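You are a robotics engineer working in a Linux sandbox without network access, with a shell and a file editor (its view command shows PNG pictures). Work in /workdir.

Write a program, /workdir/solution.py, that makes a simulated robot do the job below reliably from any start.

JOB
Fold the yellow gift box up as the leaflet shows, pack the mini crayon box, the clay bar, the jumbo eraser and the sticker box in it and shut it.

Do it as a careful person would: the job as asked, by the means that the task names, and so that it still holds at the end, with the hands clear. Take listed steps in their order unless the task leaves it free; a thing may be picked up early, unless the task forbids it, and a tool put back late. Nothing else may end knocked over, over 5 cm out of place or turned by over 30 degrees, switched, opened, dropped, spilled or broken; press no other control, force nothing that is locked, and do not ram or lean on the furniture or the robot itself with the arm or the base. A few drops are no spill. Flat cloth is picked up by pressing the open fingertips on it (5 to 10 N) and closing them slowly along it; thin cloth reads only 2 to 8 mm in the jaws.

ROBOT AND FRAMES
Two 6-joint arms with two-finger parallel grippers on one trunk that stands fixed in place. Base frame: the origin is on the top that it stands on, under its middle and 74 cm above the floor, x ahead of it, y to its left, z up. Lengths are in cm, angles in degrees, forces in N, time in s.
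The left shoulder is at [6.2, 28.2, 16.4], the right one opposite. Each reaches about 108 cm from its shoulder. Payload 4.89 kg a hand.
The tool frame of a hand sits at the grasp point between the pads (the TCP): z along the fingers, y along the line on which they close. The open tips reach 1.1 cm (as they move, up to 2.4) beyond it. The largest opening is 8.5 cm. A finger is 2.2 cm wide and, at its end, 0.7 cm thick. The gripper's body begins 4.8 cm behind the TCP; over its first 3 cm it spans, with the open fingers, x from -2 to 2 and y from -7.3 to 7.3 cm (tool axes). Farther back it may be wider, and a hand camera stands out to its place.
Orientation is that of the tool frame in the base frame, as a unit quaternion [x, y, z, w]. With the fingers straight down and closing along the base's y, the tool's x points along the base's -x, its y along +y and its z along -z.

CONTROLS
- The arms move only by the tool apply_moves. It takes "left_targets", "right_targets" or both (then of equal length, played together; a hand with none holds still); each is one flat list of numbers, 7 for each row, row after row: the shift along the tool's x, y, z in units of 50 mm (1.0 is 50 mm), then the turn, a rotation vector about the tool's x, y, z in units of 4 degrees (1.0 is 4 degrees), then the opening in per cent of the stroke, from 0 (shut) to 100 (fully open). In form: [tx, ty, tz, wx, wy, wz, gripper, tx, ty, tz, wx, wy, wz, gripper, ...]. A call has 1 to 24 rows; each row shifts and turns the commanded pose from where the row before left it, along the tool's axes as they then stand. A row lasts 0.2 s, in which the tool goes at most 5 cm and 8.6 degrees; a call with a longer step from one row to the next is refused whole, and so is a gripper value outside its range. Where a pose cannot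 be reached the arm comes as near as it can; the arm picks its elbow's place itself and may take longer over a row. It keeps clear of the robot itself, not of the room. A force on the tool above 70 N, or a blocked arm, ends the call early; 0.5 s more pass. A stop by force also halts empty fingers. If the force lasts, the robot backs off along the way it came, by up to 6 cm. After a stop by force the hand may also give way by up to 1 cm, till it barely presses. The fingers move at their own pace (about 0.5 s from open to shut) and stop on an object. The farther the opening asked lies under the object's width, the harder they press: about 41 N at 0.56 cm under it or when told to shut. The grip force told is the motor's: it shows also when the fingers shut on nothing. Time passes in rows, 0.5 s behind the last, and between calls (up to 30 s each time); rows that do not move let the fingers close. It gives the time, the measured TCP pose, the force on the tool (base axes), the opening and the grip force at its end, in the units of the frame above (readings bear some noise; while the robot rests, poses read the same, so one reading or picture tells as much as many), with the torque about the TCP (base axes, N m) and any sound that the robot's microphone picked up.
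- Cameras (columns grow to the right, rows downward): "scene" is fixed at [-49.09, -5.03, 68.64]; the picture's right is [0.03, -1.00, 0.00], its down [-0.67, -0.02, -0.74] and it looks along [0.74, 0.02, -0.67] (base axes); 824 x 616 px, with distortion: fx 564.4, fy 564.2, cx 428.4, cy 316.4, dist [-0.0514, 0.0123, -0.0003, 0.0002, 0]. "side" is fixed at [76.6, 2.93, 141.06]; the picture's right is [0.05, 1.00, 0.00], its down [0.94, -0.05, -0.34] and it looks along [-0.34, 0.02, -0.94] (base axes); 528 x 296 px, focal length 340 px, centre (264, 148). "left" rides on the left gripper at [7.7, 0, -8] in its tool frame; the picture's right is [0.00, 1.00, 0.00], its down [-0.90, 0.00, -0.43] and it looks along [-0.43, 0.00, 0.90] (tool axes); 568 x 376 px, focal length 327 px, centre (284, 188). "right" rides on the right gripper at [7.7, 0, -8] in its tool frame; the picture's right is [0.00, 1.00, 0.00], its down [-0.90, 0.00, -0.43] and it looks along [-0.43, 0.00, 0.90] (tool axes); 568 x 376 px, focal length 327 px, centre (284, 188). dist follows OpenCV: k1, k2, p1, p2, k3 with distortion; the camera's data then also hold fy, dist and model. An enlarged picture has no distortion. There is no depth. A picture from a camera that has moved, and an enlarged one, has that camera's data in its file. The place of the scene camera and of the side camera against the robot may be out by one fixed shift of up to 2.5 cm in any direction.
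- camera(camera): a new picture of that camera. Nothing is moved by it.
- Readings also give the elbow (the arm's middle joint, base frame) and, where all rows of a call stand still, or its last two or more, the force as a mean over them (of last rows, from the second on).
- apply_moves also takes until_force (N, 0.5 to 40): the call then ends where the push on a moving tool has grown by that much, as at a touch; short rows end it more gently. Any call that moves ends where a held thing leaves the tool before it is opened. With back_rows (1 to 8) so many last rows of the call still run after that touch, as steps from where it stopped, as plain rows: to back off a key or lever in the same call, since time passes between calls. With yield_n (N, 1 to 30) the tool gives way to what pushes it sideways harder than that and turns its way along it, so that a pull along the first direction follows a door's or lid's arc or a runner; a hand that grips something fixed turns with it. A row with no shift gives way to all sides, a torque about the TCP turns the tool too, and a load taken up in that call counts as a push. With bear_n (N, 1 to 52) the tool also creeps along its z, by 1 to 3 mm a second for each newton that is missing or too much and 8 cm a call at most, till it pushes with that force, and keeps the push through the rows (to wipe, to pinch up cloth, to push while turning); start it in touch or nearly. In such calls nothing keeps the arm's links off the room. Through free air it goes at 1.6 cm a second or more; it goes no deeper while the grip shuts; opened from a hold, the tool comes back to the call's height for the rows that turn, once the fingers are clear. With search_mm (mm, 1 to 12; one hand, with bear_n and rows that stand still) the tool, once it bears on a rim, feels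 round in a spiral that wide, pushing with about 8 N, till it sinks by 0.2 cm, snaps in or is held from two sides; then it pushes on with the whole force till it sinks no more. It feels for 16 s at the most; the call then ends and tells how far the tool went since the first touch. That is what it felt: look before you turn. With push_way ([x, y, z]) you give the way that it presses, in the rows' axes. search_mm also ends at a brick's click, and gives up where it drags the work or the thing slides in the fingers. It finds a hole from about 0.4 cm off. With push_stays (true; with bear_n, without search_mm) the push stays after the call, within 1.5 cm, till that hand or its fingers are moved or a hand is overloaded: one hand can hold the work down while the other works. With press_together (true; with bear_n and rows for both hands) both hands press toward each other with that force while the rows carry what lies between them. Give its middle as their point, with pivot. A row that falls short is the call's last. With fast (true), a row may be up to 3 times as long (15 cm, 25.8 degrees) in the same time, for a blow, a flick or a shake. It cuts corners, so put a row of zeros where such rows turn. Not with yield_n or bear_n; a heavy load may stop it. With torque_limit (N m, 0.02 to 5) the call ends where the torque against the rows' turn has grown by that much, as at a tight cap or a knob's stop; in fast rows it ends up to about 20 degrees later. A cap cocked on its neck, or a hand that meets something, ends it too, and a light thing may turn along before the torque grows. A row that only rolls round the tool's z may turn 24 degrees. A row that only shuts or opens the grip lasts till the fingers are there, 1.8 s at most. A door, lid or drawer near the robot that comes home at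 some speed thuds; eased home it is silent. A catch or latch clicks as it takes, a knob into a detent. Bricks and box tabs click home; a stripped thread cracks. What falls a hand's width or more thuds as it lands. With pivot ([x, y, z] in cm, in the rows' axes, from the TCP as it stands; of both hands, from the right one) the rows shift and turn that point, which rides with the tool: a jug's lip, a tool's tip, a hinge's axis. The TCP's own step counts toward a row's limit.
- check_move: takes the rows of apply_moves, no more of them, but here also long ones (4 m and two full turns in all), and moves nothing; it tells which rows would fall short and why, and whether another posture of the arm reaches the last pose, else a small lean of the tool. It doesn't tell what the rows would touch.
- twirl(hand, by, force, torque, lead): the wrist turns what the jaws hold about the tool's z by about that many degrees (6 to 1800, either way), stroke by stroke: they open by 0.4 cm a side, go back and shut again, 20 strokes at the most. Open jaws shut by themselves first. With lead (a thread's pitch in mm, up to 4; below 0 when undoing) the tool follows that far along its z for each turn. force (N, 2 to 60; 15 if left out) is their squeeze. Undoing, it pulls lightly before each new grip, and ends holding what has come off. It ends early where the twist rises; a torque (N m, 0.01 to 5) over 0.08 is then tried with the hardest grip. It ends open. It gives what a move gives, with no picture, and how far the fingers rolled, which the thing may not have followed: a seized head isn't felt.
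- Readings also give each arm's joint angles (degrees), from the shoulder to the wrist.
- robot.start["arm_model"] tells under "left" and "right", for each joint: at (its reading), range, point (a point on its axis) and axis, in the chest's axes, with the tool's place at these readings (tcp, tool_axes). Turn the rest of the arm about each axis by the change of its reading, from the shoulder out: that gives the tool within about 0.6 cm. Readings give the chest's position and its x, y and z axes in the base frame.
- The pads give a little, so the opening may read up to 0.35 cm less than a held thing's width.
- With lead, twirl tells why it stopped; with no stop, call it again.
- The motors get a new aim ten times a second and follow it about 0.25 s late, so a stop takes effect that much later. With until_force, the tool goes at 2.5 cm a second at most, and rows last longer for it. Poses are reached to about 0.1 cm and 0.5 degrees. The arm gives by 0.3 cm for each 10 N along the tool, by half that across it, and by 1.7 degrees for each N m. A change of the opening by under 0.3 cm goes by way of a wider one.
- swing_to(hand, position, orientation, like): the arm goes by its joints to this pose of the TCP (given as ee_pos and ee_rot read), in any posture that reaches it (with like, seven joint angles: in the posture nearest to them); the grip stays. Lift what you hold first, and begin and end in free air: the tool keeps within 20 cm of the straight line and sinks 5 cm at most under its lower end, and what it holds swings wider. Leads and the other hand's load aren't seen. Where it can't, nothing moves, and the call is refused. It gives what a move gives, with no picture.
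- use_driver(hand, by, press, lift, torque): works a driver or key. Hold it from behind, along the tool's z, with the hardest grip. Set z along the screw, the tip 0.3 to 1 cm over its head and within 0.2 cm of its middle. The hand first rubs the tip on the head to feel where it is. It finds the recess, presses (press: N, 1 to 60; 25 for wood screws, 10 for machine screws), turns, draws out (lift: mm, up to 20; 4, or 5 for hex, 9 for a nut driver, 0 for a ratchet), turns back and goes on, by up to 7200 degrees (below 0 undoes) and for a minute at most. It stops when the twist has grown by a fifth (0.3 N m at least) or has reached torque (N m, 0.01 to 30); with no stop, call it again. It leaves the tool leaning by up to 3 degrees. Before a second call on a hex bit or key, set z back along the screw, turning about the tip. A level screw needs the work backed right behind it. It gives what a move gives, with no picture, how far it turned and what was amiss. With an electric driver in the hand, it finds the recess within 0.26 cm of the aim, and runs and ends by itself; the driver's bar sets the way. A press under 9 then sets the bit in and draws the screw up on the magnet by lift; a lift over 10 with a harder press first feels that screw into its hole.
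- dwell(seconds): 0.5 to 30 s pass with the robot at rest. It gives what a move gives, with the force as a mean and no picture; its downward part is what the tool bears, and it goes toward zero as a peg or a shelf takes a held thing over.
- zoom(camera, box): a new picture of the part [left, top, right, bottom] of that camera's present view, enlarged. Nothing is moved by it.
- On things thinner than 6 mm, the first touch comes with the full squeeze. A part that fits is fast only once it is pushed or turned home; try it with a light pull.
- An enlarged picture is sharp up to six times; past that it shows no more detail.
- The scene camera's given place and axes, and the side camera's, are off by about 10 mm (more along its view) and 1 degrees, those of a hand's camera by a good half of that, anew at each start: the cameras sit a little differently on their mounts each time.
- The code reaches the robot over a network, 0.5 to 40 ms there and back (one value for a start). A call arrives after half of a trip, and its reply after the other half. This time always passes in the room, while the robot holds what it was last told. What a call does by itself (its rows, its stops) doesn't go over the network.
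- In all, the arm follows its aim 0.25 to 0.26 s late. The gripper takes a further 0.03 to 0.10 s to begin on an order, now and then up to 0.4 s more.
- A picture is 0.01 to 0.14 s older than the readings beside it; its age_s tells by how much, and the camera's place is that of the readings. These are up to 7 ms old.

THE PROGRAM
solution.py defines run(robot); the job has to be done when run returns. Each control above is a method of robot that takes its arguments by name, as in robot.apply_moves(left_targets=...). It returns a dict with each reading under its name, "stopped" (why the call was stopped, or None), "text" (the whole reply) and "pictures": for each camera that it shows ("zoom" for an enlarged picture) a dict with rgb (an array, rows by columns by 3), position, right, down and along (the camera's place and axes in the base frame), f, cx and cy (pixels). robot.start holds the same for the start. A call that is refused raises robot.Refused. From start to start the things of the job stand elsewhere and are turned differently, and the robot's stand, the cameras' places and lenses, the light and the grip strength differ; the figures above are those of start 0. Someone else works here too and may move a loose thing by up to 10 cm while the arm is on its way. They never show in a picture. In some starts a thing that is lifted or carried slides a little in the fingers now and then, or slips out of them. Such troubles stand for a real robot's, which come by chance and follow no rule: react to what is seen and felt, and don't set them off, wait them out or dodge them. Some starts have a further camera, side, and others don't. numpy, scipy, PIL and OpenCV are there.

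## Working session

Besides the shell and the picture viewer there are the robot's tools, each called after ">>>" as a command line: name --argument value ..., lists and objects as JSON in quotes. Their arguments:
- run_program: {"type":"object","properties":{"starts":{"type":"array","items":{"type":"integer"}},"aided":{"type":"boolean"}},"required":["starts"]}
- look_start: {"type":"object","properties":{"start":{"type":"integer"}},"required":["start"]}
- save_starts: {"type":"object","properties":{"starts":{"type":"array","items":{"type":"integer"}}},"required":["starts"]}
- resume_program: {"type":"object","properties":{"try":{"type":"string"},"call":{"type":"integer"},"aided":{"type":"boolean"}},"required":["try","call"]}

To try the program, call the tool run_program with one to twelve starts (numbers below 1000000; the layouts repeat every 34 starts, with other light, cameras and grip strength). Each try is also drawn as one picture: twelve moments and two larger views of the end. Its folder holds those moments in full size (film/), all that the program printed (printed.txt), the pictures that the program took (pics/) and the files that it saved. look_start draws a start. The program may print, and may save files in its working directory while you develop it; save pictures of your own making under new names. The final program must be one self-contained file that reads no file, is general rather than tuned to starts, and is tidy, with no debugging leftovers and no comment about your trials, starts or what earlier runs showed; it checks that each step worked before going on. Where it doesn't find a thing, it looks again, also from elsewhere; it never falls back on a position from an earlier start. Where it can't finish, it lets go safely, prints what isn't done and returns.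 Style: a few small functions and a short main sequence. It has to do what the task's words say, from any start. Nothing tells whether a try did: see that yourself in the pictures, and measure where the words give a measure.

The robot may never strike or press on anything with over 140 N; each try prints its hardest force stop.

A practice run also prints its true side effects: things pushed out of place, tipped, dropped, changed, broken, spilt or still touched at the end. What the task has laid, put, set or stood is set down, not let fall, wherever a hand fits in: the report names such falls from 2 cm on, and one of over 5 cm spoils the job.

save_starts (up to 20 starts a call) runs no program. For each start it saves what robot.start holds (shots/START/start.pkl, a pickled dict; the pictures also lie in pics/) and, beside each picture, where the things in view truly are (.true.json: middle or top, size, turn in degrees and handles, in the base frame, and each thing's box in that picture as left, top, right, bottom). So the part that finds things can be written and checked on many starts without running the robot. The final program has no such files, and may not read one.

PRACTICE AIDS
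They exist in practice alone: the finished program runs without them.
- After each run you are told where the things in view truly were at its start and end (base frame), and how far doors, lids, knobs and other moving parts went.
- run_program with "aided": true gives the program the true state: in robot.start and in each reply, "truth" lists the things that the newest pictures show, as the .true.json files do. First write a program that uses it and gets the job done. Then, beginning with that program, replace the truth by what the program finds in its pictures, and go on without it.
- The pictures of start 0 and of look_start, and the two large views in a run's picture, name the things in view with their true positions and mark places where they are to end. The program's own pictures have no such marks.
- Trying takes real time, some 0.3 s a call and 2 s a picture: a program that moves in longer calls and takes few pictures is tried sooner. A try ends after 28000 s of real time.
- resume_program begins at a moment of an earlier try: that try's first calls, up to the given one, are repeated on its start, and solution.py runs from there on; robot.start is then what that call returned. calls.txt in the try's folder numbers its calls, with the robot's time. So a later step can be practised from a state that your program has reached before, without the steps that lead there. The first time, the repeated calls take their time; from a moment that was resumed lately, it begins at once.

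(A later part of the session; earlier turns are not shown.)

```bash
cd /workdir; cat src/c_moves.py
```

```text
# ---------------------------------------------------------------- making room

PARKING = Frame(33, -28.2, 4)
FOLDING_PLACE = Frame(42, -.7, 12)
PACKING_PLACE = Frame(47, -2.3, 4)
FINISHING_PLACE = np.array([7, 19, 0])
PIVOT = np.array([-13, 0, 0])
TABLE_FRONT = 35  # the table's front edge is at least this far from the origin, in the direction of 42 degrees
KEEP_AWAY = [(0, 0, 14), (-3.7, 47.6, 30)]  # the camera post and the left arm's foot: x, y, radius


class Rig:
    """Both arms, the eye, and where the box and the tray were last seen."""

    def __init__(self, robot):
        self.left = Arm(robot, 'left', -40, (np.array([44, 30, 22]), stance(-60), 0))
        self.right = Arm(robot, 'right', 30, (np.array([39, -34, 30]), stance(10), 0))
        self.eye = Eye(self.right)
        self.tray = Frame(41, -7, PARKING.angle)
        self.box = self.tray_home = self.last_look = None

    def keep_above(self, height):
        self.left.headroom = self.right.headroom = height

    def clear_view(self):
        self.right.rise()
        self.left.rest()

    def find_tray(self, height=38, yaws=(15,), learn=False):
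        self.clear_view()
        places = [(*self.tray.origin[:2], height, yaw) for yaw in yaws]
        self.tray = self.eye.find(TRAY, self.tray.angle + np.arange(-88, 92, 4), *places, learn=learn)

    def find_box(self, shape, over, aside=0, tilt=20):
        """Find the box anew from above a point of it."""
        self.last_look = (shape, over, aside, tilt)
        self.clear_view()
        place = (*self.box.world([over, aside, 0])[:2], 39, self.box.angle - 90)
        self.box = self.eye.find(shape, self.box.angle + np.arange(-56, 57, 4), place, tilt=tilt)

    def find_by_rim(self, shape):
        self.find_box(shape, 0, -3.5, 17)

    def sees_card(self, *points):
        return self.eye.sees_card(self.box, *points)


def survey(rig):
    rig.left.turn_elbow_up()
    rig.left.rest()
    rig.right.turn_elbow_up()
    rig.eye.look(*rig.tray.origin[:2], 48, 45, 20)
    rig.eye.balance_on_table()
    rig.find_tray(48, (45,))
    rig.find_tray(yaws=(-125, 15), learn=True)


def slide_tray(rig, goal):
    """Pinch the tray's rim and slide it to a frame. Its own place is where it was first taken."""
    rig.find_tray()
    rig.right.rest()
    arm, tray = rig.left, rig.tray

    def on_rim(frame, above=0.0, opening=0.0):
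        return frame.reach([0, 8.3, .65 + above], stance(0), opening)
    arm.approach(on_rim(tray, 1.2, 2.4))
    need(not arm.follow([on_rim(tray, 0, 2.4)], step=.5, until_force=12), 'a finger lands on the tray')
    arm.grip(0)
    arm.check_hold('rim of the tray', .12, .6)
    rig.tray, rig.tray_home = goal, rig.tray_home or tray
    halfway = Frame(*(tray.origin + goal.origin)[:2] / 2, rig.tray_home.angle)
    arm.follow([on_rim(frame, .03) for frame in tray.towards(halfway) + halfway.towards(goal)], step=2, turn=5)
    arm.grip(2.4)
    rig.find_tray()
    need(np.linalg.norm(goal.origin - rig.tray.origin) < 1.5 and abs(goal.angle - rig.tray.angle) < 8,
         'the tray is not where it was put')


def drag_blank(arm, box, way, turn):
    """Drag the flat box with the fingertips, from a point that leaves them room to slip and helps it turn."""
    distance = np.linalg.norm(way)
    heading = way @ box.axes / distance

    def merit(choice):
        point, length = choice
        x, y, _ = box.world(point)
        crowding = max(4 - x, *(radius - np.hypot(x - x0, y - y0) for x0, y0, radius in KEEP_AWAY))
        room = min(cv2.pointPolygonTest(np.float32(BLANK.outline), tuple(end[:2]), True)
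                   for end in (point, point + heading * length * .55))
        room = min(room, TABLE_FRONT - box.world([point, point + heading * length * 1.25]).dot(unit(42)).max())
        lever = point - [-4, 0, 0]
        return (length - 10 * max(crowding, 0) - 10 * max(1.8 - room, 0) - .1 * np.linalg.norm(lever)
                - .3 * abs(np.cross(lever, heading)[2] - turn / 3))
    point, length = max(((np.array([u, v, .3]), min(length, distance))
                         for u in range(-24, 16) for v in range(-11, 12) for length in (4, 8, 12)), key=merit)
    arm.hold(box, point, stance(-120 - box.angle, -30 - box.angle, 25), 12)
    arm.shift(way / distance * length * 1.25, step=1, bear_n=12, push_way=list(arm.aim[1].T @ -UP))


def turn_blank(arm, box, by):
    """Push the side edge of the inner wall round; the flat box turns about the back wall."""
    side = np.sign(by)

    def at(angle, v, z):
        point = PIVOT + about(UP, angle) @ ([15.3, -side * v, z] - PIVOT)
        return box.reach(point, stance(angle, angle + 90 * side, 15), 0, (0, .42 * side))
    arm.approach(at(0, 9.7, .9))
    over_table = arm.follow([at(0, 9.7, -.4)], step=.2, until_force=3)
    arm.follow([at(angle, 8.15, -.07 if over_table else -.4) for angle in np.linspace(0, by, int(abs(by) / 2) + 2)])
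    arm.follow([at(by, 9, .3)])


def find_blank(rig, near):
    """Look from as far to the left as the camera may go, tilted towards a point."""
    rig.clear_view()
    tilt = np.clip(18 + (near - [30, 3, 0]) @ unit(135), 10, 45)
    return rig.eye.find(BLANK, range(-150, 210, 4), (30, 3, 48, -45), tilt=tilt)


def place_blank(rig):
    """Bring the flat box to where both hands get at all its flaps. It turns at some distance from the tray."""
    rig.keep_above(3)
    box = find_blank(rig, np.array([8, 18, 0]))
    for _ in range(14):
        turn = FOLDING_PLACE.angle - box.angle
        way = FOLDING_PLACE.world(PIVOT) - box.world(PIVOT) + [0, max(.16 * turn, -.08 * turn), 0]
        if abs(turn) <= 4 and np.linalg.norm(way) <= 1.5:
            rig.keep_above(9)
            places = [(*box.world([u, 0, 0])[:2], 42, box.angle + yaw) for u, yaw in ((-8, -140), (-2, -20))]
            rig.box = rig.eye.find(BLANK, [box.angle], *places, learn=True)
            return
        rig.right.rest()
        if abs(turn) > 4 and np.linalg.norm(way) < 4:
            turn_blank(rig.left, box, np.clip(turn * 1.1, -40, 40))
        else:
            drag_blank(rig.left, box, way, turn)
        box = find_blank(rig, box.world([-6, 0, 0]))
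    raise Trouble('the flat box does not come to the folding place')


# ---------------------------------------------------------------- folding

def flap_point(hinge, inward, radius, angle, behind):
    """The point at a radius from the hinge on a flap folded by an angle, somewhat behind the middle of the card."""
    cos, sin, _ = unit(angle)
    return [*hinge, .15] - unit(inward) * (radius * cos + behind * sin) + UP * (radius * sin - behind * cos)


def raise_flap(arm, box, hinge, inward, length, angle, seconds=7, camera_ahead=False):
    """Prise a flat flap up by its edge, get behind it and press it over. It springs back to 0.6 of that angle."""
    push, error = box.axes @ unit(inward), 0.0

    def at(radius, fold, lift=0.0):
        point = flap_point(hinge, inward, radius, fold, .17) + unit(inward) * error + UP * lift
        rotation = stance(inward + 180 * camera_ahead, inward + 180, max(fold - 84, 0) / 5)
        return box.reach(point, rotation, 0, (1.1 if camera_ahead else -1.1, 0))

    def come_beside_edge():
        arm.follow([at(length + 1.2, 0, .4), at(length + .8, 0, .25)], step=.3)
        arm.follow([at(length + .4, 0, .12)], step=.2)
        arm.allow_for_load()

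    def meets_edge(depth):
        arm.follow([at(length - depth, 0, .11)], step=.15)
        return -arm.force() @ push > 5

    def prise(bite):
        arm.follow([at(length - bite, 0, .11)]
                   + [at(length - bite, fold) for fold in (.2, *np.linspace(3, 72, 13))], step=.6)
        held = np.linalg.norm(arm.force()) > 2.2
        arm.follow([at(length + .5, 72), at(length + 1.2, 50), at(length + 1.2, 22)])
        return held
    arm.approach(at(length + 1.2, 0, 1))
    come_beside_edge()
    if meets_edge(.3) or meets_edge(.6):
        error = np.clip((arm.pose()[0] - at(length, 0)[0]) @ push, -.3, .3)
    if not prise(.5):
        come_beside_edge()
        prise(.7)
    arm.follow([at(length, fold, -1.1) for fold in range(26, 78, 10)]
               + [at(length - 1.1, fold) for fold in np.linspace(84, angle, 8)])
    arm.wait(seconds)
    arm.follow([at(length - 1.1, fold) for fold in np.linspace(angle, angle * .4, 5)])
    arm.rise()


def fold_side(rig, side):
    holder, folder = (rig.left, rig.right)[::-side]
    rig.right.rest()
    holder.hold(rig.box, [0, -2 * side, .3], stance(180, 90, 25) if side < 0 else stance(0, -90, 20), 25)
    raise_flap(folder, rig.box, (-.5, side * 8.65), -90 * side, 4.75, 158)
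    rig.find_box(STRIP, -4)
    need(not rig.sees_card([9.5, side * 11.9, .3]), 'the side wall does not stand')


def fold_ear(arm, box, end, side, sweep):
    """Sweep an ear past square. The fingers push low and lean away, so that its side wall stays upright."""
    yaw = 180 if end > 0 else 0

    def at(angle, off=0.0, lift=0.0):
        along, outward = unit(angle) * [end, -side, 0], unit(90 - angle) * [end, side, 0]
        thickness = abs(outward) @ [1.1, .42, 0]
        point = [end * 6.8, side * 8.8, .85 + lift] + along * 3.8 + outward * (.15 + thickness + off)
        return box.reach(point, stance(yaw, np.degrees(np.arctan2(outward[1], outward[0])), 13))
    arm.approach(at(-28, 1.3, .7))
    arm.follow([at(-28, .8)], step=.5)
    arm.follow([at(angle) for angle in np.linspace(-20, sweep, 18)])
    arm.wait(6)
    arm.follow([at(angle) for angle in np.linspace(sweep, sweep * .45, 6)])


def hold_base(rig):
    rig.right.hold(rig.box, [-5, 2, .3], stance(-40, -125, 37), 25)


def fold_front_ears(rig):
    """They are left short of square, so that they will spring against the front wall and stay clear of the inner wall."""
    hold_base(rig)
    for side in (1, -1):
        fold_ear(rig.left, rig.box, 1, side, 138)
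    rig.find_box(LID, -8)
    need(not rig.sees_card([12.4, 10.1, .3], [12.4, -10.1, .3]), 'a front ear is not folded in')


def raise_front_wall(rig):
    """Pinch the inner wall and carry it on an arc, so that the crease at the base breaks."""
    arm, box = rig.left, rig.box
    if rig.sees_card([10, -7.2, 8.5], [9, -7.3, 7.5]):
        return
    hold_base(rig)
    raise_flap(arm, box, (12, 0), 180, 5.3, 100, seconds=3)

    def at(wall, inner, along=2.7, opening=0.0):
        u, z, _ = [7.15, .15, 0] + unit(wall) * 4.8 + unit(inner) * along
        return box.reach([u, 0, z], stance(-90, 0, 90 - inner), opening)
    arm.travel(at(0, 62, 8, 3.6))
    arm.follow([at(0, 62, opening=3.6)], step=1.5)
    arm.follow([at(0, 62)] * 2)
    arm.check_hold('inner wall', .1, .7)
    arm.follow([at(wall, 62 + wall * .48) for wall in np.linspace(7.5, 90, 12)], step=.6, turn=4)
    arm.wait(5)
    arm.check_hold('inner wall', .1, 1)
    arm.follow([at(wall, 105) for wall in (80, 70, 60)])
    arm.grip(3.6)
    arm.follow([at(60, 105, 7, 3.6)])
    rig.find_box(LID, -8)


def jaw(box, u, z, lean, opening, finger=-1):
    """Jaws that close along u, left of the middle, with the pad of the rear (-1) or front (1) finger at a point."""
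    return box.reach([u, 3.5, z], stance(-90, 0, lean), opening, (0, finger * opening / 2))


# The rear finger's u and z, and the lean. The front finger brings the front wall upright meanwhile.
ROLL = [(11.8, 7.6, 40), (10.6, 7.55, 40), (7.8, 8.1, 40), (5.7, 7.9, 40), (4.4, 6.9, 41), (4, 5.5, 35),
        (3.9, 3.8, 27), (4.4, 2.2, 10), (4.5, 1.4, 3)]


def roll_inner_wall(arm, box):
    """Roll the inner wall over the ears and pinch it against the front wall."""
    arm.travel(jaw(box, 12.5, 11.5, 40, 4.3))
    arm.follow([jaw(box, 12.3, 9, 40, 4.3)], step=.5)
    jammed = arm.follow([jaw(box, *waypoint, 4.3) for waypoint in ROLL], step=.5, turn=3, until_force=40)
    need(not jammed, 'the inner wall jams on an ear')

    def outside(lean, width, z):
        return jaw(box, 7.3 - 3.5 * np.sin(np.radians(lean)), z, lean, width, 1)
    arm.follow([outside(0, 3.2, 1.2), outside(-12, 3.6, 1.25)], step=.5, turn=4)
    arm.follow([(*outside(-12, 2.8, 1.25)[:2], 0)] * 3)
    for lean, z in ((-8, 1.35), (-4, 1.35), (0, 1.35), (-4, 1.5), (0, 1.6), (-4, 1.7), (0, 1.7), (-4, 1.8), (0, 1.8)):
        arm.follow([(*outside(lean, arm.gap(), z)[:2], 0)] * 2, turn=4)
        if lean == 0 and arm.gap() < 1.2:
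            break
    need(.7 < arm.gap() < 1.2, 'the inner wall does not lie against the front wall')


def lock_inner_wall(rig):
    """Bear on the wall top while the jaws squeeze and ease the inner wall, till its tabs click into the base."""
    hold_base(rig)
    roll_inner_wall(rig.left, rig.box)
    rig.right.hold(rig.box, [6.7, -6, 5.3], stance(90, -90, 30), 15)
    for squeezes in range(8):
        rig.left.grip(1.25)
        if 'click' in rig.left.heard + rig.right.heard:
            break
        rig.right.bear(15 + squeezes % 3 * 6)
        rig.left.grip(0)
    else:
        raise Trouble('the tabs of the inner wall do not click in')
    rig.right.bear(30)
    rig.left.grip(2.6)
    rig.find_box(LID, -8)
    need(not rig.sees_card([10.6, 0, .3]), 'the front wall does not stand')


def fold_back_ears(rig):
    rig.right.hold(rig.box, [7, -5, 5.05], stance(90, -45, 42), 25)
    for side in (-1, 1):
        fold_ear(rig.left, rig.box, -1, side, 150)
    rig.find_box(LID, -1)
    need(not rig.sees_card([-11.6, 9.7, .3], [-11.6, -9.7, .3]), 'a back ear is not folded in')


def side_grip(box, tipped, lean, opening=0.0):
    """The jaws on the left side wall, with the box tipped about its back crease."""
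    return box.reach([-7.15, 8.65, .15] + about([0, -1, 0], tipped) @ [7.6, 0, 2], stance(180, 0, lean - tipped), opening)


def take_side_wall(rig, tipped, lean):
    arm, (position, rotation, opening) = rig.left, side_grip(rig.box, tipped, lean, 3.4)
    rig.right.rest()
    arm.rise()
    arm.travel((position - rotation[:, 2] * 9, rotation, opening))
    arm.follow([(position, rotation, opening)], step=2)
    arm.follow([(position, rotation, 0)] * 2)
    arm.check_hold('side wall', .1, .6)


def leave_side_wall(arm):
    arm.grip(3.4)
    arm.shift(arm.aim[1][:, 2] * -9)


def hold_lid(rig, side):
    """Press on the lid with the left (1) or the right (-1) hand."""
    holder = rig.left if side > 0 else rig.right
    holder.hold(rig.box, [-19, 2 * side, .3], stance(-150 * side, 90 * side, 25), 28)


def fold_back_wall(rig):
    """Slide the box to the packing place and tip it up against its lid, which creases the back wall."""
    take_side_wall(rig, 0, 30)
    arm, way, rig.box = rig.left, rig.box.towards(PACKING_PLACE), PACKING_PLACE
    arm.follow([side_grip(frame, 0, 30) for frame in way], step=2)
    hold_lid(rig, -1)
    arm.follow([side_grip(rig.box, tipped, 30) for tipped in np.linspace(5, 90, 18)])
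    arm.wait(6)
    arm.follow([side_grip(rig.box, tipped, 30) for tipped in np.linspace(85, 50, 8)])
    leave_side_wall(arm)
    rig.keep_above(17)
    rig.find_box(LID, -16)
    need(rig.sees_card([-.5, -8, 12]), 'the back wall is not creased')


def look_at_lid(rig):
    rig.last_look = None
    rig.clear_view()
    rig.eye.look(*rig.box.world([-22, 0, 0])[:2], 40, rig.box.angle - 45, 14)


def fold_lid_flap(rig, side):
    rig.right.rest()
    hold_lid(rig, -side)
    raise_flap(rig.left if side > 0 else rig.right, rig.box, (-18.3, 8.2 * side), -90 * side, 3.9, 160)
    look_at_lid(rig)
    need(not rig.sees_card([-20, 10.6 * side, .3]), 'the flap does not stand')


def fold_tuck(rig):
    """The tuck stays short of square, for its spring holds the lid shut."""
    rig.right.hold(rig.box, [-16.5, -3, .3], stance(110, -60, 28), 30)
    raise_flap(rig.left, rig.box, (-25.2, 3.5), 0, 3.9, 108, camera_ahead=True)
    look_at_lid(rig)
    need(not rig.sees_card([-28.5, 0, .3]), 'the tuck does not stand')


def tip_back(rig):
    """Set the box down on its base, unless it has sunk back by itself and its lid stands up."""
    look_at_lid(rig)
    if not rig.sees_card([-18, 10.8, .3]):
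        take_side_wall(rig, 39, 39)
        rig.left.follow([side_grip(rig.box, tipped, 30 + tipped * 9 / 39) for tipped in np.linspace(39, 0, 8)])
        leave_side_wall(rig.left)
    rig.find_by_rim(RIM)
```

```bash
cd /workdir; cat src/d_pack.py; cat dev.py; cat mk.sh res.sh
```

```text
# ---------------------------------------------------------------- packing

PACKING_STANCE = stance(0, 0, 22)


def find_good(rig, good, *frames):
    """Look for one of the goods over each of these frames, from several sides because the wrappers gleam."""
    for aside in ([0, 0, 0], [6, 0, 0], [0, 6, 0], [0, -6, 0], [-4, 3, 0]):
        for frame in frames:
            rig.eye.look(*(frame.origin + aside)[:2], 34, 0, 14)
            found = rig.eye.spot(good)
            if found:
                return found
    raise Trouble(f'the {good.name} is not to be seen')


def lies_inside(good, frame, box):
    """Whether it lies clear of where the flaps of the lid come down."""
    corners = box.local(frame.world(np.c_[oblong(good.length, good.width), np.zeros(4)]))[:, :2]
    return (corners > [-7.3, -7.6]).all() and (corners < [5.8, 7.6]).all()


def pick_up(arm, good, frame):
    """Take one of the goods by its long sides, or by its ends if something is in the way. Gives the width held."""
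    for turn, width in ((0, good.width), (90, good.length)):
        yaw = wrap(frame.angle + turn, 35, 180)
        grasp, rotation, _ = Frame(*frame.origin[:2], yaw).reach([0, 0, 1], PACKING_STANCE, width)
        arm.approach((grasp + UP * 3, rotation, width + 2.2))
        if not arm.shift(UP * -3, step=1, until_force=6):
            arm.grip(width - .7)
            arm.check_hold(good.name, width - .6, width + .6)
            return width
    raise Trouble(f'there is no room for the fingers beside the {good.name}')


def carry(arm, good, frame, box):
    """Bring one of the goods round the open lid and set it down in the box."""
    width = pick_up(arm, good, frame)
    u, v = good.place
    try:
        arm.shift(UP * 5.8, step=2)
        for point in ([-1, -15, 6.8], [u, v - np.sign(v) * width / 2, 6.8]):
            arm.travel((*box.reach(point, PACKING_STANCE, width)[:2], width - .7))
    finally:
        if arm.gap() > width - .5:
            arm.shift(UP * -6.4, step=.5, until_force=3)
        arm.grip(width + 1)


def pack(rig, good):
    carry(rig.right, good, find_good(rig, good, rig.tray, rig.box, rig.tray_home), rig.box)
    rig.find_by_rim(RIM)
    frame = rig.eye.spot(good) or find_good(rig, good, rig.box, rig.tray)
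    need(lies_inside(good, frame, rig.box), f'the {good.name} does not lie in its place')


# ---------------------------------------------------------------- shutting

def lid_point(wall, lid, along, behind=.15):
    """The point (u, z) at a distance along the lid, for given folds of the back wall and the lid."""
    return (flap_point((-7.15, 0), 0, 4.85, wall, 0) + flap_point((0, 0), 0, along, wall + lid, behind) - UP * .15)[::2]


def swing_lid(arm, box):
    """Bring the lid over with the rear finger while the front finger steers the tuck in behind the front wall."""
    span = 3.5

    def at(point, lean, opening):
        return jaw(box, *point, lean, opening)

    def behind_edge(angle):
        bend = (angle - 32) / 11.6
        return lid_point(angle - bend, bend, 13.2) + [-.3, -1.6]

    def on_tuck(lid, tuck):
        ahead, below, _ = about(UP, tuck) @ [2.3, -.15, 0] + [0, .15, 0]
        back = np.sqrt(span ** 2 - below ** 2)
        return at(lid_point(90, lid, 13.2 + ahead - back), np.degrees(np.arctan2(below, back)) - 90 + lid, span)
    arm.rise()
    arm.travel(at(behind_edge(32) + [-2, 9], -15, 0))
    arm.follow([at(behind_edge(32) + [-2, 0], -15, 0)], step=3)
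    arm.follow([at(behind_edge(angle), -3 - angle * .3, 0) for angle in np.linspace(32, 90, 9)]
               + [at(lid_point(90, lid, 11.3, .4), -35, 0) for lid in (12, 24, 36, 46)])
    arm.follow([at(lid_point(90, 54, 11.3), -36, opening) for opening in np.linspace(0, span, 7)])
    arm.follow([on_tuck(lid, tuck) for lid, tuck in (
        (54, 45), (54, 60), (55, 75), (56, 90), (58, 103), (62, 110), (70, 110), (73, 107), (76, 103))], step=.6, turn=4)
    arm.follow([at(lid_point(90, lid, 10.3), lean, span) for lid, lean in ((77, 10), (82, -10), (90, -10))], step=.6, turn=4)


def shut(rig):
    """Shut the lid, then sight across it from behind to see that it stays down."""
    rig.right.hold(rig.box, [6.4, -5.5, 5.05], about([1, 0, 0], 15) @ stance(170, 0, 22), 18, spot=(-1.1, 0))
    swing_lid(rig.left, rig.box)
    rig.left.wait(8)
    rig.find_by_rim(SHUT)
    rig.eye.look(*rig.box.world([-14, -8, 0])[:2], 24, rig.box.angle + 15, -28)
    need(not rig.sees_card([7.3, 0, 6.2]), 'the lid does not stay shut')


def push_aside(rig):
    """Push the shut box back with open fingers till the tray's own place is free."""
    box, home = rig.box, rig.tray_home
    way = FINISHING_PLACE - box.origin
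    stops = [box.origin + way * part for part in np.linspace(0, 1, 20)]
    stop = next((stop for stop in stops[10:] if np.linalg.norm(stop - home.origin) > 26), stops[-1])
    heading = np.degrees(np.arctan2(-way[1], -way[0]))

    def at(frame, u):
        return frame.reach([u, 0, 2], stance(0, 0, 15), 7.5, (1.1, 0))
    rig.right.rest()
    rig.left.approach(at(box, 9))
    rig.left.follow([at(box, 7.4), at(Frame(*stops[4][:2], heading), 7.4), at(Frame(*stop[:2], heading), 7.4),
                     at(Frame(*stop[:2], heading), 12)], step=1.5)
    rig.clear_view()
    rig.eye.look(*home.origin[:2], 38, 15, 20)
    need(not rig.eye.sees_card(home, *np.c_[oblong(16, 13), np.zeros(4)]), 'the box is in the way of the tray')


def return_tray(rig):
    slide_tray(rig, rig.tray_home)


# ---------------------------------------------------------------- the job

STEPS = [('find the tray', survey),
         ('slide the tray aside', partial(slide_tray, goal=PARKING)),
         ('lay out the flat box', place_blank),
         ('raise the right side wall', partial(fold_side, side=-1)),
         ('raise the left side wall', partial(fold_side, side=1)),
         ('fold in the front ears', fold_front_ears),
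         ('raise the front wall', raise_front_wall),
         ('lock the inner wall', lock_inner_wall),
         ('fold in the back ears', fold_back_ears),
         ('crease the back wall', fold_back_wall),
         ('fold the right flap of the lid', partial(fold_lid_flap, side=-1)),
         ('fold the left flap of the lid', partial(fold_lid_flap, side=1)),
         ('fold the tuck', fold_tuck),
         ('tip the box back', tip_back),
         *[(f'pack the {good.name}', partial(pack, good=good)) for good in GOODS],
         ('shut the lid', shut),
         ('push the box aside', push_aside),
         ('slide the tray back', return_tray)]


def attempt(rig, step, errors):
    """Do a step. If it fails, let go, find the box anew and try again. Tells whether it worked."""
    for _ in range(4):
        try:
            step(rig)
            return True
        except errors as error:
            print(f'Trouble: {error}.')
        for arm in (rig.left, rig.right):
            with suppress(*errors):
                arm.let_go()
        if rig.last_look:
            with suppress(*errors):
                rig.find_box(*rig.last_look)
    return False


def run(robot):
    rig, errors = Rig(robot), (Trouble, robot.Refused)
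    for index, (_, step) in enumerate(STEPS):
        if not attempt(rig, step, errors):
            print('Not done: ' + ', '.join(name for name, _ in STEPS[index:]) + '.')
            break
    else:
        print('The box is folded, packed and shut.')
    for arm in (rig.left, rig.right):
        with suppress(*errors):
            arm.rest()


# ======== DEV ========
import sys, traceback, json, time
T0=time.time()
np.set_printoptions(precision=2, suppress=True, linewidth=200)
SH={'left side':'Ls','right side':'Rs','left front ear':'Lfe','right front ear':'Rfe','left back ear':'Lbe','right back ear':'Rbe','front wall':'F','wall top':'T','inner wall':'I','back wall':'B','lid':'Lid','left lid wing':'Lw','right lid wing':'Rw','lid flap':'Tk'}
LOG=open('log.txt','w'); MV=open('moves.txt','w')
def log(*a): print(*a,file=LOG,flush=True)
Q1=[-999,-999]; RIG=[]; TRUTH={}; CALL=[0]; VERB=[False]
class Spy:
    def __init__(s,r): s.r=r; s.start=r.start; s.Refused=r.Refused
    def __getattr__(s,n):
        def f(**k):
            r=getattr(s.r,n)(**k); CALL[0]+=1
            if n=='zoom': pass
            elif n=='camera':
                TRUTH.clear(); TRUTH.update({t['name']:t for t in r.get('truth',[])})
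            else:
                h='left' if 'left_targets' in k else 'right'
                if 'right_joint angles' in r: Q1[0]=max(Q1[0],r['right_joint angles'][0]); Q1[1]=max(Q1[1],r['left_joint angles'][0])
                odd=[l[:170] for l in r['text'].split('\n') if any(w in l for w in ('heard','out of reach','stopped in')) and 'as much as was asked' not in l]
                if odd: log('  !!',CALL[0],f"t{r['time']:.0f}",odd)
                if n=='dwell' and k['seconds']>1: log('  dwell',CALL[0],r['left_ft_force'],r['right_ft_force'])
                if n=='apply_moves':
                    R_=Rotation.from_quat(r[h+'_ee_rot']).as_matrix(); b=RIG[0].box if RIG else None; tp=np.array(r[h+'_ee_pos'])+R_[:,2]*tip_length(r[h+'_finger_gap']); F=np.array(r[h+'_ft_force'])
                    print(CALL[0],f"t{r['time']:.0f}",h[0],len(k[h+'_targets'])//7,'tip',b.local(tp) if b else tp,'F',(F@b.axes if b else F).round(1),'gap',r[h+'_finger_gap'],r['stopped'] or '',file=MV,flush=True)
                if VERB[0] and n=='apply_moves': log('    mv',CALL[0],h,len(k[h+'_targets'])//7,r[h+'_ee_pos'],r[h+'_ft_force'],r[h+'_finger_gap'])
            return r
        return f
def angles(): return ' '.join(f"{SH.get(k[16:],k[16:])}={v['now']:.0f}" for k,v in sorted(TRUTH.items()) if 'now' in v and abs(v['now'])>1.5)
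def err(shape,fr):
    isbox=getattr(shape,'colour',0) is yellow
    t=TRUTH.get({'tray':'blue goods tray'}.get(shape.name,shape.name)) or (TRUTH.get('yellow gift box') if isbox else None)
    if not t or fr is None: return ''
    a=t['yaw']-(0 if shape.name=='tray' else 90); c=np.array(t['centre'])
    if isbox and t.get('tilt',0)>10: c=c+unit(a)*7.15*(1-np.cos(np.radians(t['tilt'])))
    return f"err {(fr.origin-c*[1,1,0])@fr.axes[:,:2]} {wrap(fr.angle-a,0,180):.1f}"
_find=Eye.find
def find_(s,shape,*a,**k):
    f=_find(s,shape,*a,**k); log(' find',CALL[0],shape.name,f.pose,err(shape,f),angles(),s.error*[1,1,1,1,1,1,100] if k.get('learn') else ''); return f
Eye.find=find_
_spot=Eye.spot
def spot_(s,good):
    f=_spot(s,good); log(' spot',CALL[0],good.name,f and f.pose,err(good,f)); return f
Eye.spot=spot_
def traced(n):
    g=globals()[n]
    def f(*a,**k):
        log(n,'@',CALL[0],f'{time.time()-T0:.0f}s'); r=g(*a,**k)
        if isinstance(r,(float,bool,np.bool_)): log('  ->',round(float(r),2))
        return r
    globals()[n]=f
for n in 'drag_blank turn_blank raise_flap fold_ear roll_inner_wall take_side_wall swing_lid'.split(): traced(n)
_sees=Eye.sees_card
def sees_(s,fr,*pts):
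    c=s.view.colours(fr.world([pts]),s.error); log(' sees',yellow(c)[0],'HIDDEN' if (c.max(-1)<25).any() else '',angles()); return _sees(s,fr,*pts)
Eye.sees_card=sees_
def peek(rig,tag='',cams=('scene','right','left')):
    T={}
    for c in cams: rig.right.robot.camera(camera=c); T.update(TRUTH)
    TRUTH.update(T); t=T.get('yellow gift box',{}); log('##',tag,t.get('centre'),t.get('yaw',90)-90,t.get('tilt'),angles())
def state(rig):
    p=lambda f:f and f.pose.round(2).tolist()
    return dict(box=p(rig.box),tray=p(rig.tray),home=p(rig.tray_home),error=rig.eye.error.round(4).tolist(),bal=rig.eye.balance.round(3).tolist(),room=rig.left.headroom,heard=rig.left.heard+rig.right.heard)
def restore(rig,st):
    f=lambda p:p and Frame(*p)
    rig.box,rig.tray,rig.tray_home=f(st['box']),f(st['tray']),f(st['home']); rig.eye.error=np.array(st['error']); rig.eye.balance=np.array(st.get('bal',[1,1,1])); rig.keep_above(st['room']); rig.left.heard=st['heard']
    for a in (rig.left,rig.right):
        if a.gap()<.3: a.aim=(*a.aim[:2],0)
STF=open('states.txt','w'); RESUME={}; STOP=[None]
def wrapstep(name,step):
    def f(rig):
        RIG[:]=[rig]
        if RESUME: CALL[0]=RESUME['call']; restore(rig,RESUME); RESUME.clear()
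        if name==STOP[0]: raise SystemExit
        log('*',name,'@',CALL[0],f'{time.time()-T0:.0f}s'); print('*',name,file=MV); print(json.dumps(dict(state(rig),step=name,call=CALL[0])),file=STF,flush=True)
        try: Q1[:]=-999,-999; step(rig); log('  q1',Q1)
        except Exception:
            log('FAIL',[f'{f.name}:{f.lineno}' for f in traceback.extract_tb(sys.exc_info()[2]) if f.name!='f'],repr(sys.exc_info()[1])); peek(rig,'fail'); raise
    return f
def shot(R):
    for c in ('side','scene'):
        if c not in R.start['pictures']: continue
        p=R.start['pictures'][c]; d=np.array([-12,-18,10])-p['position']; z=d@p['along']
        u,v=p['cx']+p['f']*(d@p['right'])/z,p['cy']+p['f']*(d@p['down'])/z; h=p['f']*36/z; H,W=p['rgb'].shape[:2]
        with suppress(R.Refused): R.zoom(camera=c,box=[int(max(0,u-h)),int(max(0,v-h)),int(min(W,u+h)),int(min(H,v+h))])
_run=run
def run(robot):
    try:
        if 'trial' in globals():
            rig=Rig(Spy(robot)); RIG[:]=[rig]; trial(rig); raise SystemExit
        names=[n for n,_ in STEPS]
        STEPS[:]=[(n,wrapstep(n,f)) for n,f in STEPS][names.index(RESUME['step']) if RESUME else 0:]
        spy=Spy(robot); fresh=not RESUME
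        if fresh: shot(spy)
        try: _run(spy)
        finally:
            if fresh: shot(spy); spy.camera(camera='scene')
    except SystemExit: print('partial trial ended')
#!/bin/bash
# mk.sh        -> final program ; mk.sh dev [tail.py] -> with logging
cd /workdir; cat src/a_base.py src/b_vision.py src/c_moves.py src/d_pack.py > solution.py
[ "$1" = dev ] && cat dev.py $2 >> solution.py
python -c "import ast;ast.parse(open('solution.py').read())"
#!/bin/bash
# res.sh RUN_startS 'step name' ['stop step'] : build a dev program that resumes at that step; prints the call number
cd /workdir; L=$(grep -h "\"step\": \"$2" runs/$1*/states.txt | head -1)
echo "RESUME.update(json.loads('''$L'''))" > tr.py; [ -n "$3" ] && echo "STOP[0]='$3'" >> tr.py
[ -n "$4" ] && cat $4 >> tr.py
./mk.sh dev tr.py; ls -d runs/$1*; echo $L | grep -o '"call.*'
```

```bash
cd /workdir; ls runs | tail -15; cat mont.py; cat sm.sh lg.sh
```

```text
069_start4
069_start5
069_start7
070_start10
070_start17
070_start19
070_start2
070_start21
070_start24
070_start27
070_start28
070_start29
070_start31
070_start4
070_start5
import sys
from PIL import Image
d=sys.argv[1]; a=[Image.open(f'runs/{d}/pics/{n}.png').convert('RGB') for n in sys.argv[2:]]
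a=[i.resize((int(i.width*376/i.height),376)) for i in a]
n=3; rows=[a[i:i+n] for i in range(0,len(a),n)]
im=Image.new('RGB',(max(sum(i.width for i in r) for r in rows),376*len(rows)))
for k,r in enumerate(rows):
    x=0
    for i in r: im.paste(i,(x,376*k)); x+=i.width
im.save('/tmp/a.png')
#!/bin/bash
# very short summary of a run number: steps with real time, failures, odd replies
for d in runs/$1_start*; do echo "=== $d"; grep -e FAIL -e '##' -e '!!' $d/log.txt | cut -c1-230; echo "drags $(grep -c drag_blank $d/log.txt) turns $(grep -c turn_blank $d/log.txt) spots $(grep -c ' spot ' $d/log.txt)"; grep -A3 'shut box' $d/log.txt | head -2| cut -c1-200; 
python - $d <<'P'
import sys,re,numpy as np
step='';best={}
for l in open(sys.argv[1]+'/moves.txt'):
    if l[0]=='*': step=l[2:].strip(); continue
    m=re.search(r'F \[(.*?)\]',l); f=np.linalg.norm([float(x) for x in m.group(1).split()])
    if f>36: print('  force',round(f),step,l[:90].strip())
P
done
#!/bin/bash
# compact logs of a run number
for d in runs/$1_start*; do echo "=== $d"; grep -v -e dwell -e '^ *File' -e '\^\^' -e '~~' -e 'raise_flap\|fold_ear\|^  ->' $d/log.txt | cut -c1-${2:-150} | tail -${3:-12}; done
```

```bash
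cd /workdir; d=$(ls -d runs/070_start28*); ls $d $d/pics | head -120; sed -n '/shut the lid/,$p' $d/moves.txt | head -50; sed -n '/pack the sticker/,$p' $d/log.txt
```

```text
runs/070_start28:
calls.txt
film
film.png
log.txt
moves.txt
pics
printed.txt
solution.py
states.txt

runs/070_start28/pics:
000_left.json
000_left.png
000_right.json
000_right.png
000_scene.json
000_scene.png
000_side.json
000_side.png
001_zoom.json
001_zoom.png
002_zoom.json
002_zoom.png
011_right.json
011_right.png
014_right.json
014_right.png
018_right.json
018_right.png
022_right.json
022_right.png
025_right.json
025_right.png
041_right.json
041_right.png
045_right.json
045_right.png
059_right.json
059_right.png
073_right.json
073_right.png
087_right.json
087_right.png
100_right.json
100_right.png
113_right.json
113_right.png
117_right.json
117_right.png
120_right.json
120_right.png
148_right.json
148_right.png
173_right.json
173_right.png
200_right.json
200_right.png
232_right.json
232_right.png
263_right.json
263_right.png
292_right.json
292_right.png
315_right.json
315_right.png
338_right.json
338_right.png
363_right.json
363_right.png
385_right.json
385_right.png
388_right.json
388_right.png
401_right.json
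401_right.png
404_right.json
404_right.png
417_right.json
417_right.png
420_right.json
420_right.png
424_right.json
424_right.png
437_right.json
437_right.png
440_right.json
440_right.png
454_right.json
454_right.png
457_right.json
457_right.png
470_right.json
470_right.png
493_right.json
493_right.png
496_right.json
496_right.png
506_right.json
506_right.png
509_right.json
509_right.png
523_right.json
523_right.png
525_zoom.json
525_zoom.png
526_zoom.json
526_zoom.png
527_scene.json
527_scene.png
* shut the lid
421 t826 r 24 tip [ 4.83 -6.51 20.36] F [ 0.1  0.2 -0.1] gap 0.0 
422 t829 r 12 tip [ 7.39 -5.64 17.1 ] F [-0.  -0.3 -0.5] gap 0.0 
423 t831 r 9 tip [ 7.51 -5.71  5.49] F [ 0.1  0.5 -0.5] gap 0.0 
424 t832 r 7 tip [ 7.38 -5.8   5.08] F [-0.4 -0.3  0.4] gap 0.0 stopped in row 4 (right hand): the force on the tool changed by as much as was asked; the commanded pose now lies on the row's line, as far along as the tool got
425 t834 r 4 tip [ 7.52 -5.74  4.94] F [-1.7 -2.2 17.6] gap 0.0 
426 t836 l 9 tip [-25.13   3.51  17.  ] F [0.4 0.5 0.2] gap 0.0 
427 t838 l 4 tip [-24.7    3.36   8.06] F [0.1 0.1 0.2] gap 0.0 
428 t841 l 13 tip [ 0.63  3.59 12.95] F [-0.5  0.5  0.5] gap 0.0 
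429 t843 l 7 tip [ 3.36  3.52 12.77] F [-1.1  0.3  1.2] gap 3.51 
430 t848 l 24 tip [4.47 3.56 7.12] F [-2.1  2.1  6.2] gap 3.71 
431 t849 l 13 tip [4.48 3.5  7.27] F [-0.2 -1.1  2.9] gap 3.55 stopped in row 3 (left hand): the held thing left the tool; the commanded pose is now the measured one
432 t852 l 13 tip [4.75 3.42 5.95] F [-3.   0.3  6.9] gap 5.36 
434 t862 r 3 tip [ 7.24 -5.82 16.25] F [ 0.   0.  -0.1] gap 0.0 
435 t863 l 3 tip [4.89 3.4  8.49] F [ 1.1 -0.2  0.3] gap 3.8 stopped in row 3 (left hand): the held thing left the tool; the commanded pose is now the measured one
436 t865 l 8 tip [-1.53 32.23 19.47] F [ 0.2 -0.2  0. ] gap 0.0 
437 t866 r 1 tip [ 7.32 -5.85 16.96] F [-0.5 -0.5 -0.2] gap 0.0 
438 t871 r 24 tip [ 2.44 -7.18 23.38] F [-0.5  0.6  0.3] gap 0.0 
439 t874 r 12 tip [-0.08 -7.77 26.75] F [-0.1 -0.2  1.4] gap 0.0 
442 t878 r 15 tip [-2.24 -6.43 18.47] F [ 0.4 -0.6 -0.4] gap 0.0 
* push the box aside
445 t882 r 7 tip [-12.52 -31.93  27.49] F [ 1.3  0.4 -0.8] gap 0.0 
446 t884 l 10 tip [10.33  0.19 18.  ] F [-0.3  0.6  0.7] gap 7.51 
447 t887 l 10 tip [10.18 -0.15  1.76] F [ 0.  -1.4  0. ] gap 7.51 
448 t892 l 24 tip [-18.52  12.66   1.62] F [-0.6  0.1 -0.1] gap 7.51 
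449 t893 l 4 tip [-14.68   9.87   1.58] F [-0.7  0.4 -0.3] gap 7.51 
450 t895 l 4 tip [-14.64  10.13  17.1 ] F [-0.  -0.8 -0.5] gap 7.51 
451 t896 l 6 tip [ 0.86 31.13 19.37] F [0.2 0.4 0.3] gap 0.01 
452 t899 r 7 tip [-3.23 -3.65 25.38] F [0.1 0.1 0.5] gap 0.0 
* slide the tray back
455 t902 r 6 tip [-13.88 -24.83  25.9 ] F [ 0.6 -0.5  0.7] gap 0.0 
458 t904 r 3 tip [-12.36 -31.33  27.59] F [ 0.1 -1.1  0.2] gap 0.0 
459 t907 l 12 tip [-16.85 -17.08  16.89] F [ 0.7 -0.8  0.9] gap 2.41 
460 t909 l 10 tip [-16.98 -16.96   2.01] F [-0.2 -0.4 -0.6] gap 2.41 
461 t910 l 3 tip [-16.83 -16.96   0.59] F [0.4 0.5 0.2] gap 2.41 
462 t912 l 2 tip [-16.86 -16.96   0.6 ] F [0.5 0.5 0.7] gap 0.28 
463 t917 l 24 tip [-17.99  -6.72   0.9 ] F [-0.5 -0.5 -0.9] gap 0.28 
464 t918 l 5 tip [-14.86  -0.5    0.86] F [ 0.1  0.2 -0.1] gap 0.28 
465 t920 l 2 tip [-14.86  -0.51   0.85] F [ 0.   0.2 -0.3] gap 2.39 
466 t921 l 4 tip [-14.78  -0.77  16.94] F [-0.7 -0.1 -0.9] gap 2.39 
467 t925 l 19 tip [ 0.34 31.25 19.78] F [-0.1 -0.1  0. ] gap 0.0 
468 t927 r 7 tip [-3.36 -3.74 25.59] F [ 0.7 -0.4 -0.4] gap 0.0 
471 t931 r 7 tip [-12.61 -31.58  27.66] F [ 0.5 -0.5 -0.6] gap 0.0 
* pack the sticker box @ 404 827s
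 spot 407 sticker box [ 28.61 -24.54  93.81] err [-0.03  0.09] -0.2
 find 420 open box [47.74 -2.14  4.27] err [-0.07 -0.03] 0.3 B=38 F=89 I=89 Lbe=90 Lfe=90 Lw=91 Ls=90 Tk=57 T=90 
 spot 420 sticker box [50.06  1.15  3.81] err [-0.03  0.05] -0.2
  q1 [28.8, -1.6]
* shut the lid @ 420 853s
swing_lid @ 425 863s
  !! 431 t849 ['stopped in row 3 (left hand): the held thing left the tool; the commanded pose is now the measured one']
  dwell 433 [-2.7, 0.2, 6.6] [2.2, -0.2, 19.2]
  !! 435 t863 ['stopped in row 3 (left hand): the held thing left the tool; the commanded pose is now the measured one']
 find 441 shut box [47.32 -0.93  7.63] err [-0.07  0.08] -0.4 F=89 I=84 Lbe=89 Lfe=90 Lw=90 Ls=90 Lid=40 Tk=57 Rw=94 T=95 
 sees [-0.11]  B=47 I=84 Lbe=89 Lfe=90 Lw=90 Ls=90 Lid=40 Tk=57 Rw=94 T=95
  q1 [26.9, 59.7]
* push the box aside @ 444 916s
 sees [-0.15 -0.14 -0.14 -0.16] HIDDEN F=89 I=84 Lfe=90 Ls=90 Tk=57 Rfe=90 Rw=94 Rs=90 T=95
  q1 [27.3, 35.4]
* slide the tray back @ 454 932s
 find 457 tray [ 33.43 -28.21   3.93] err [-0.07 -0.01] -0.1 F=89 I=84 Lfe=90 Tk=57 Rbe=89 Rfe=90 Rw=94 Rs=90 T=95 
 find 470 tray [40.81 -4.51 82.21] err [-0.02  0.09] 0.2 F=89 I=84 Lfe=90 Ls=90 Rbe=89 Rfe=90 Rw=94 Rs=90 T=95 
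  q1 [27.1, 55.3]
```

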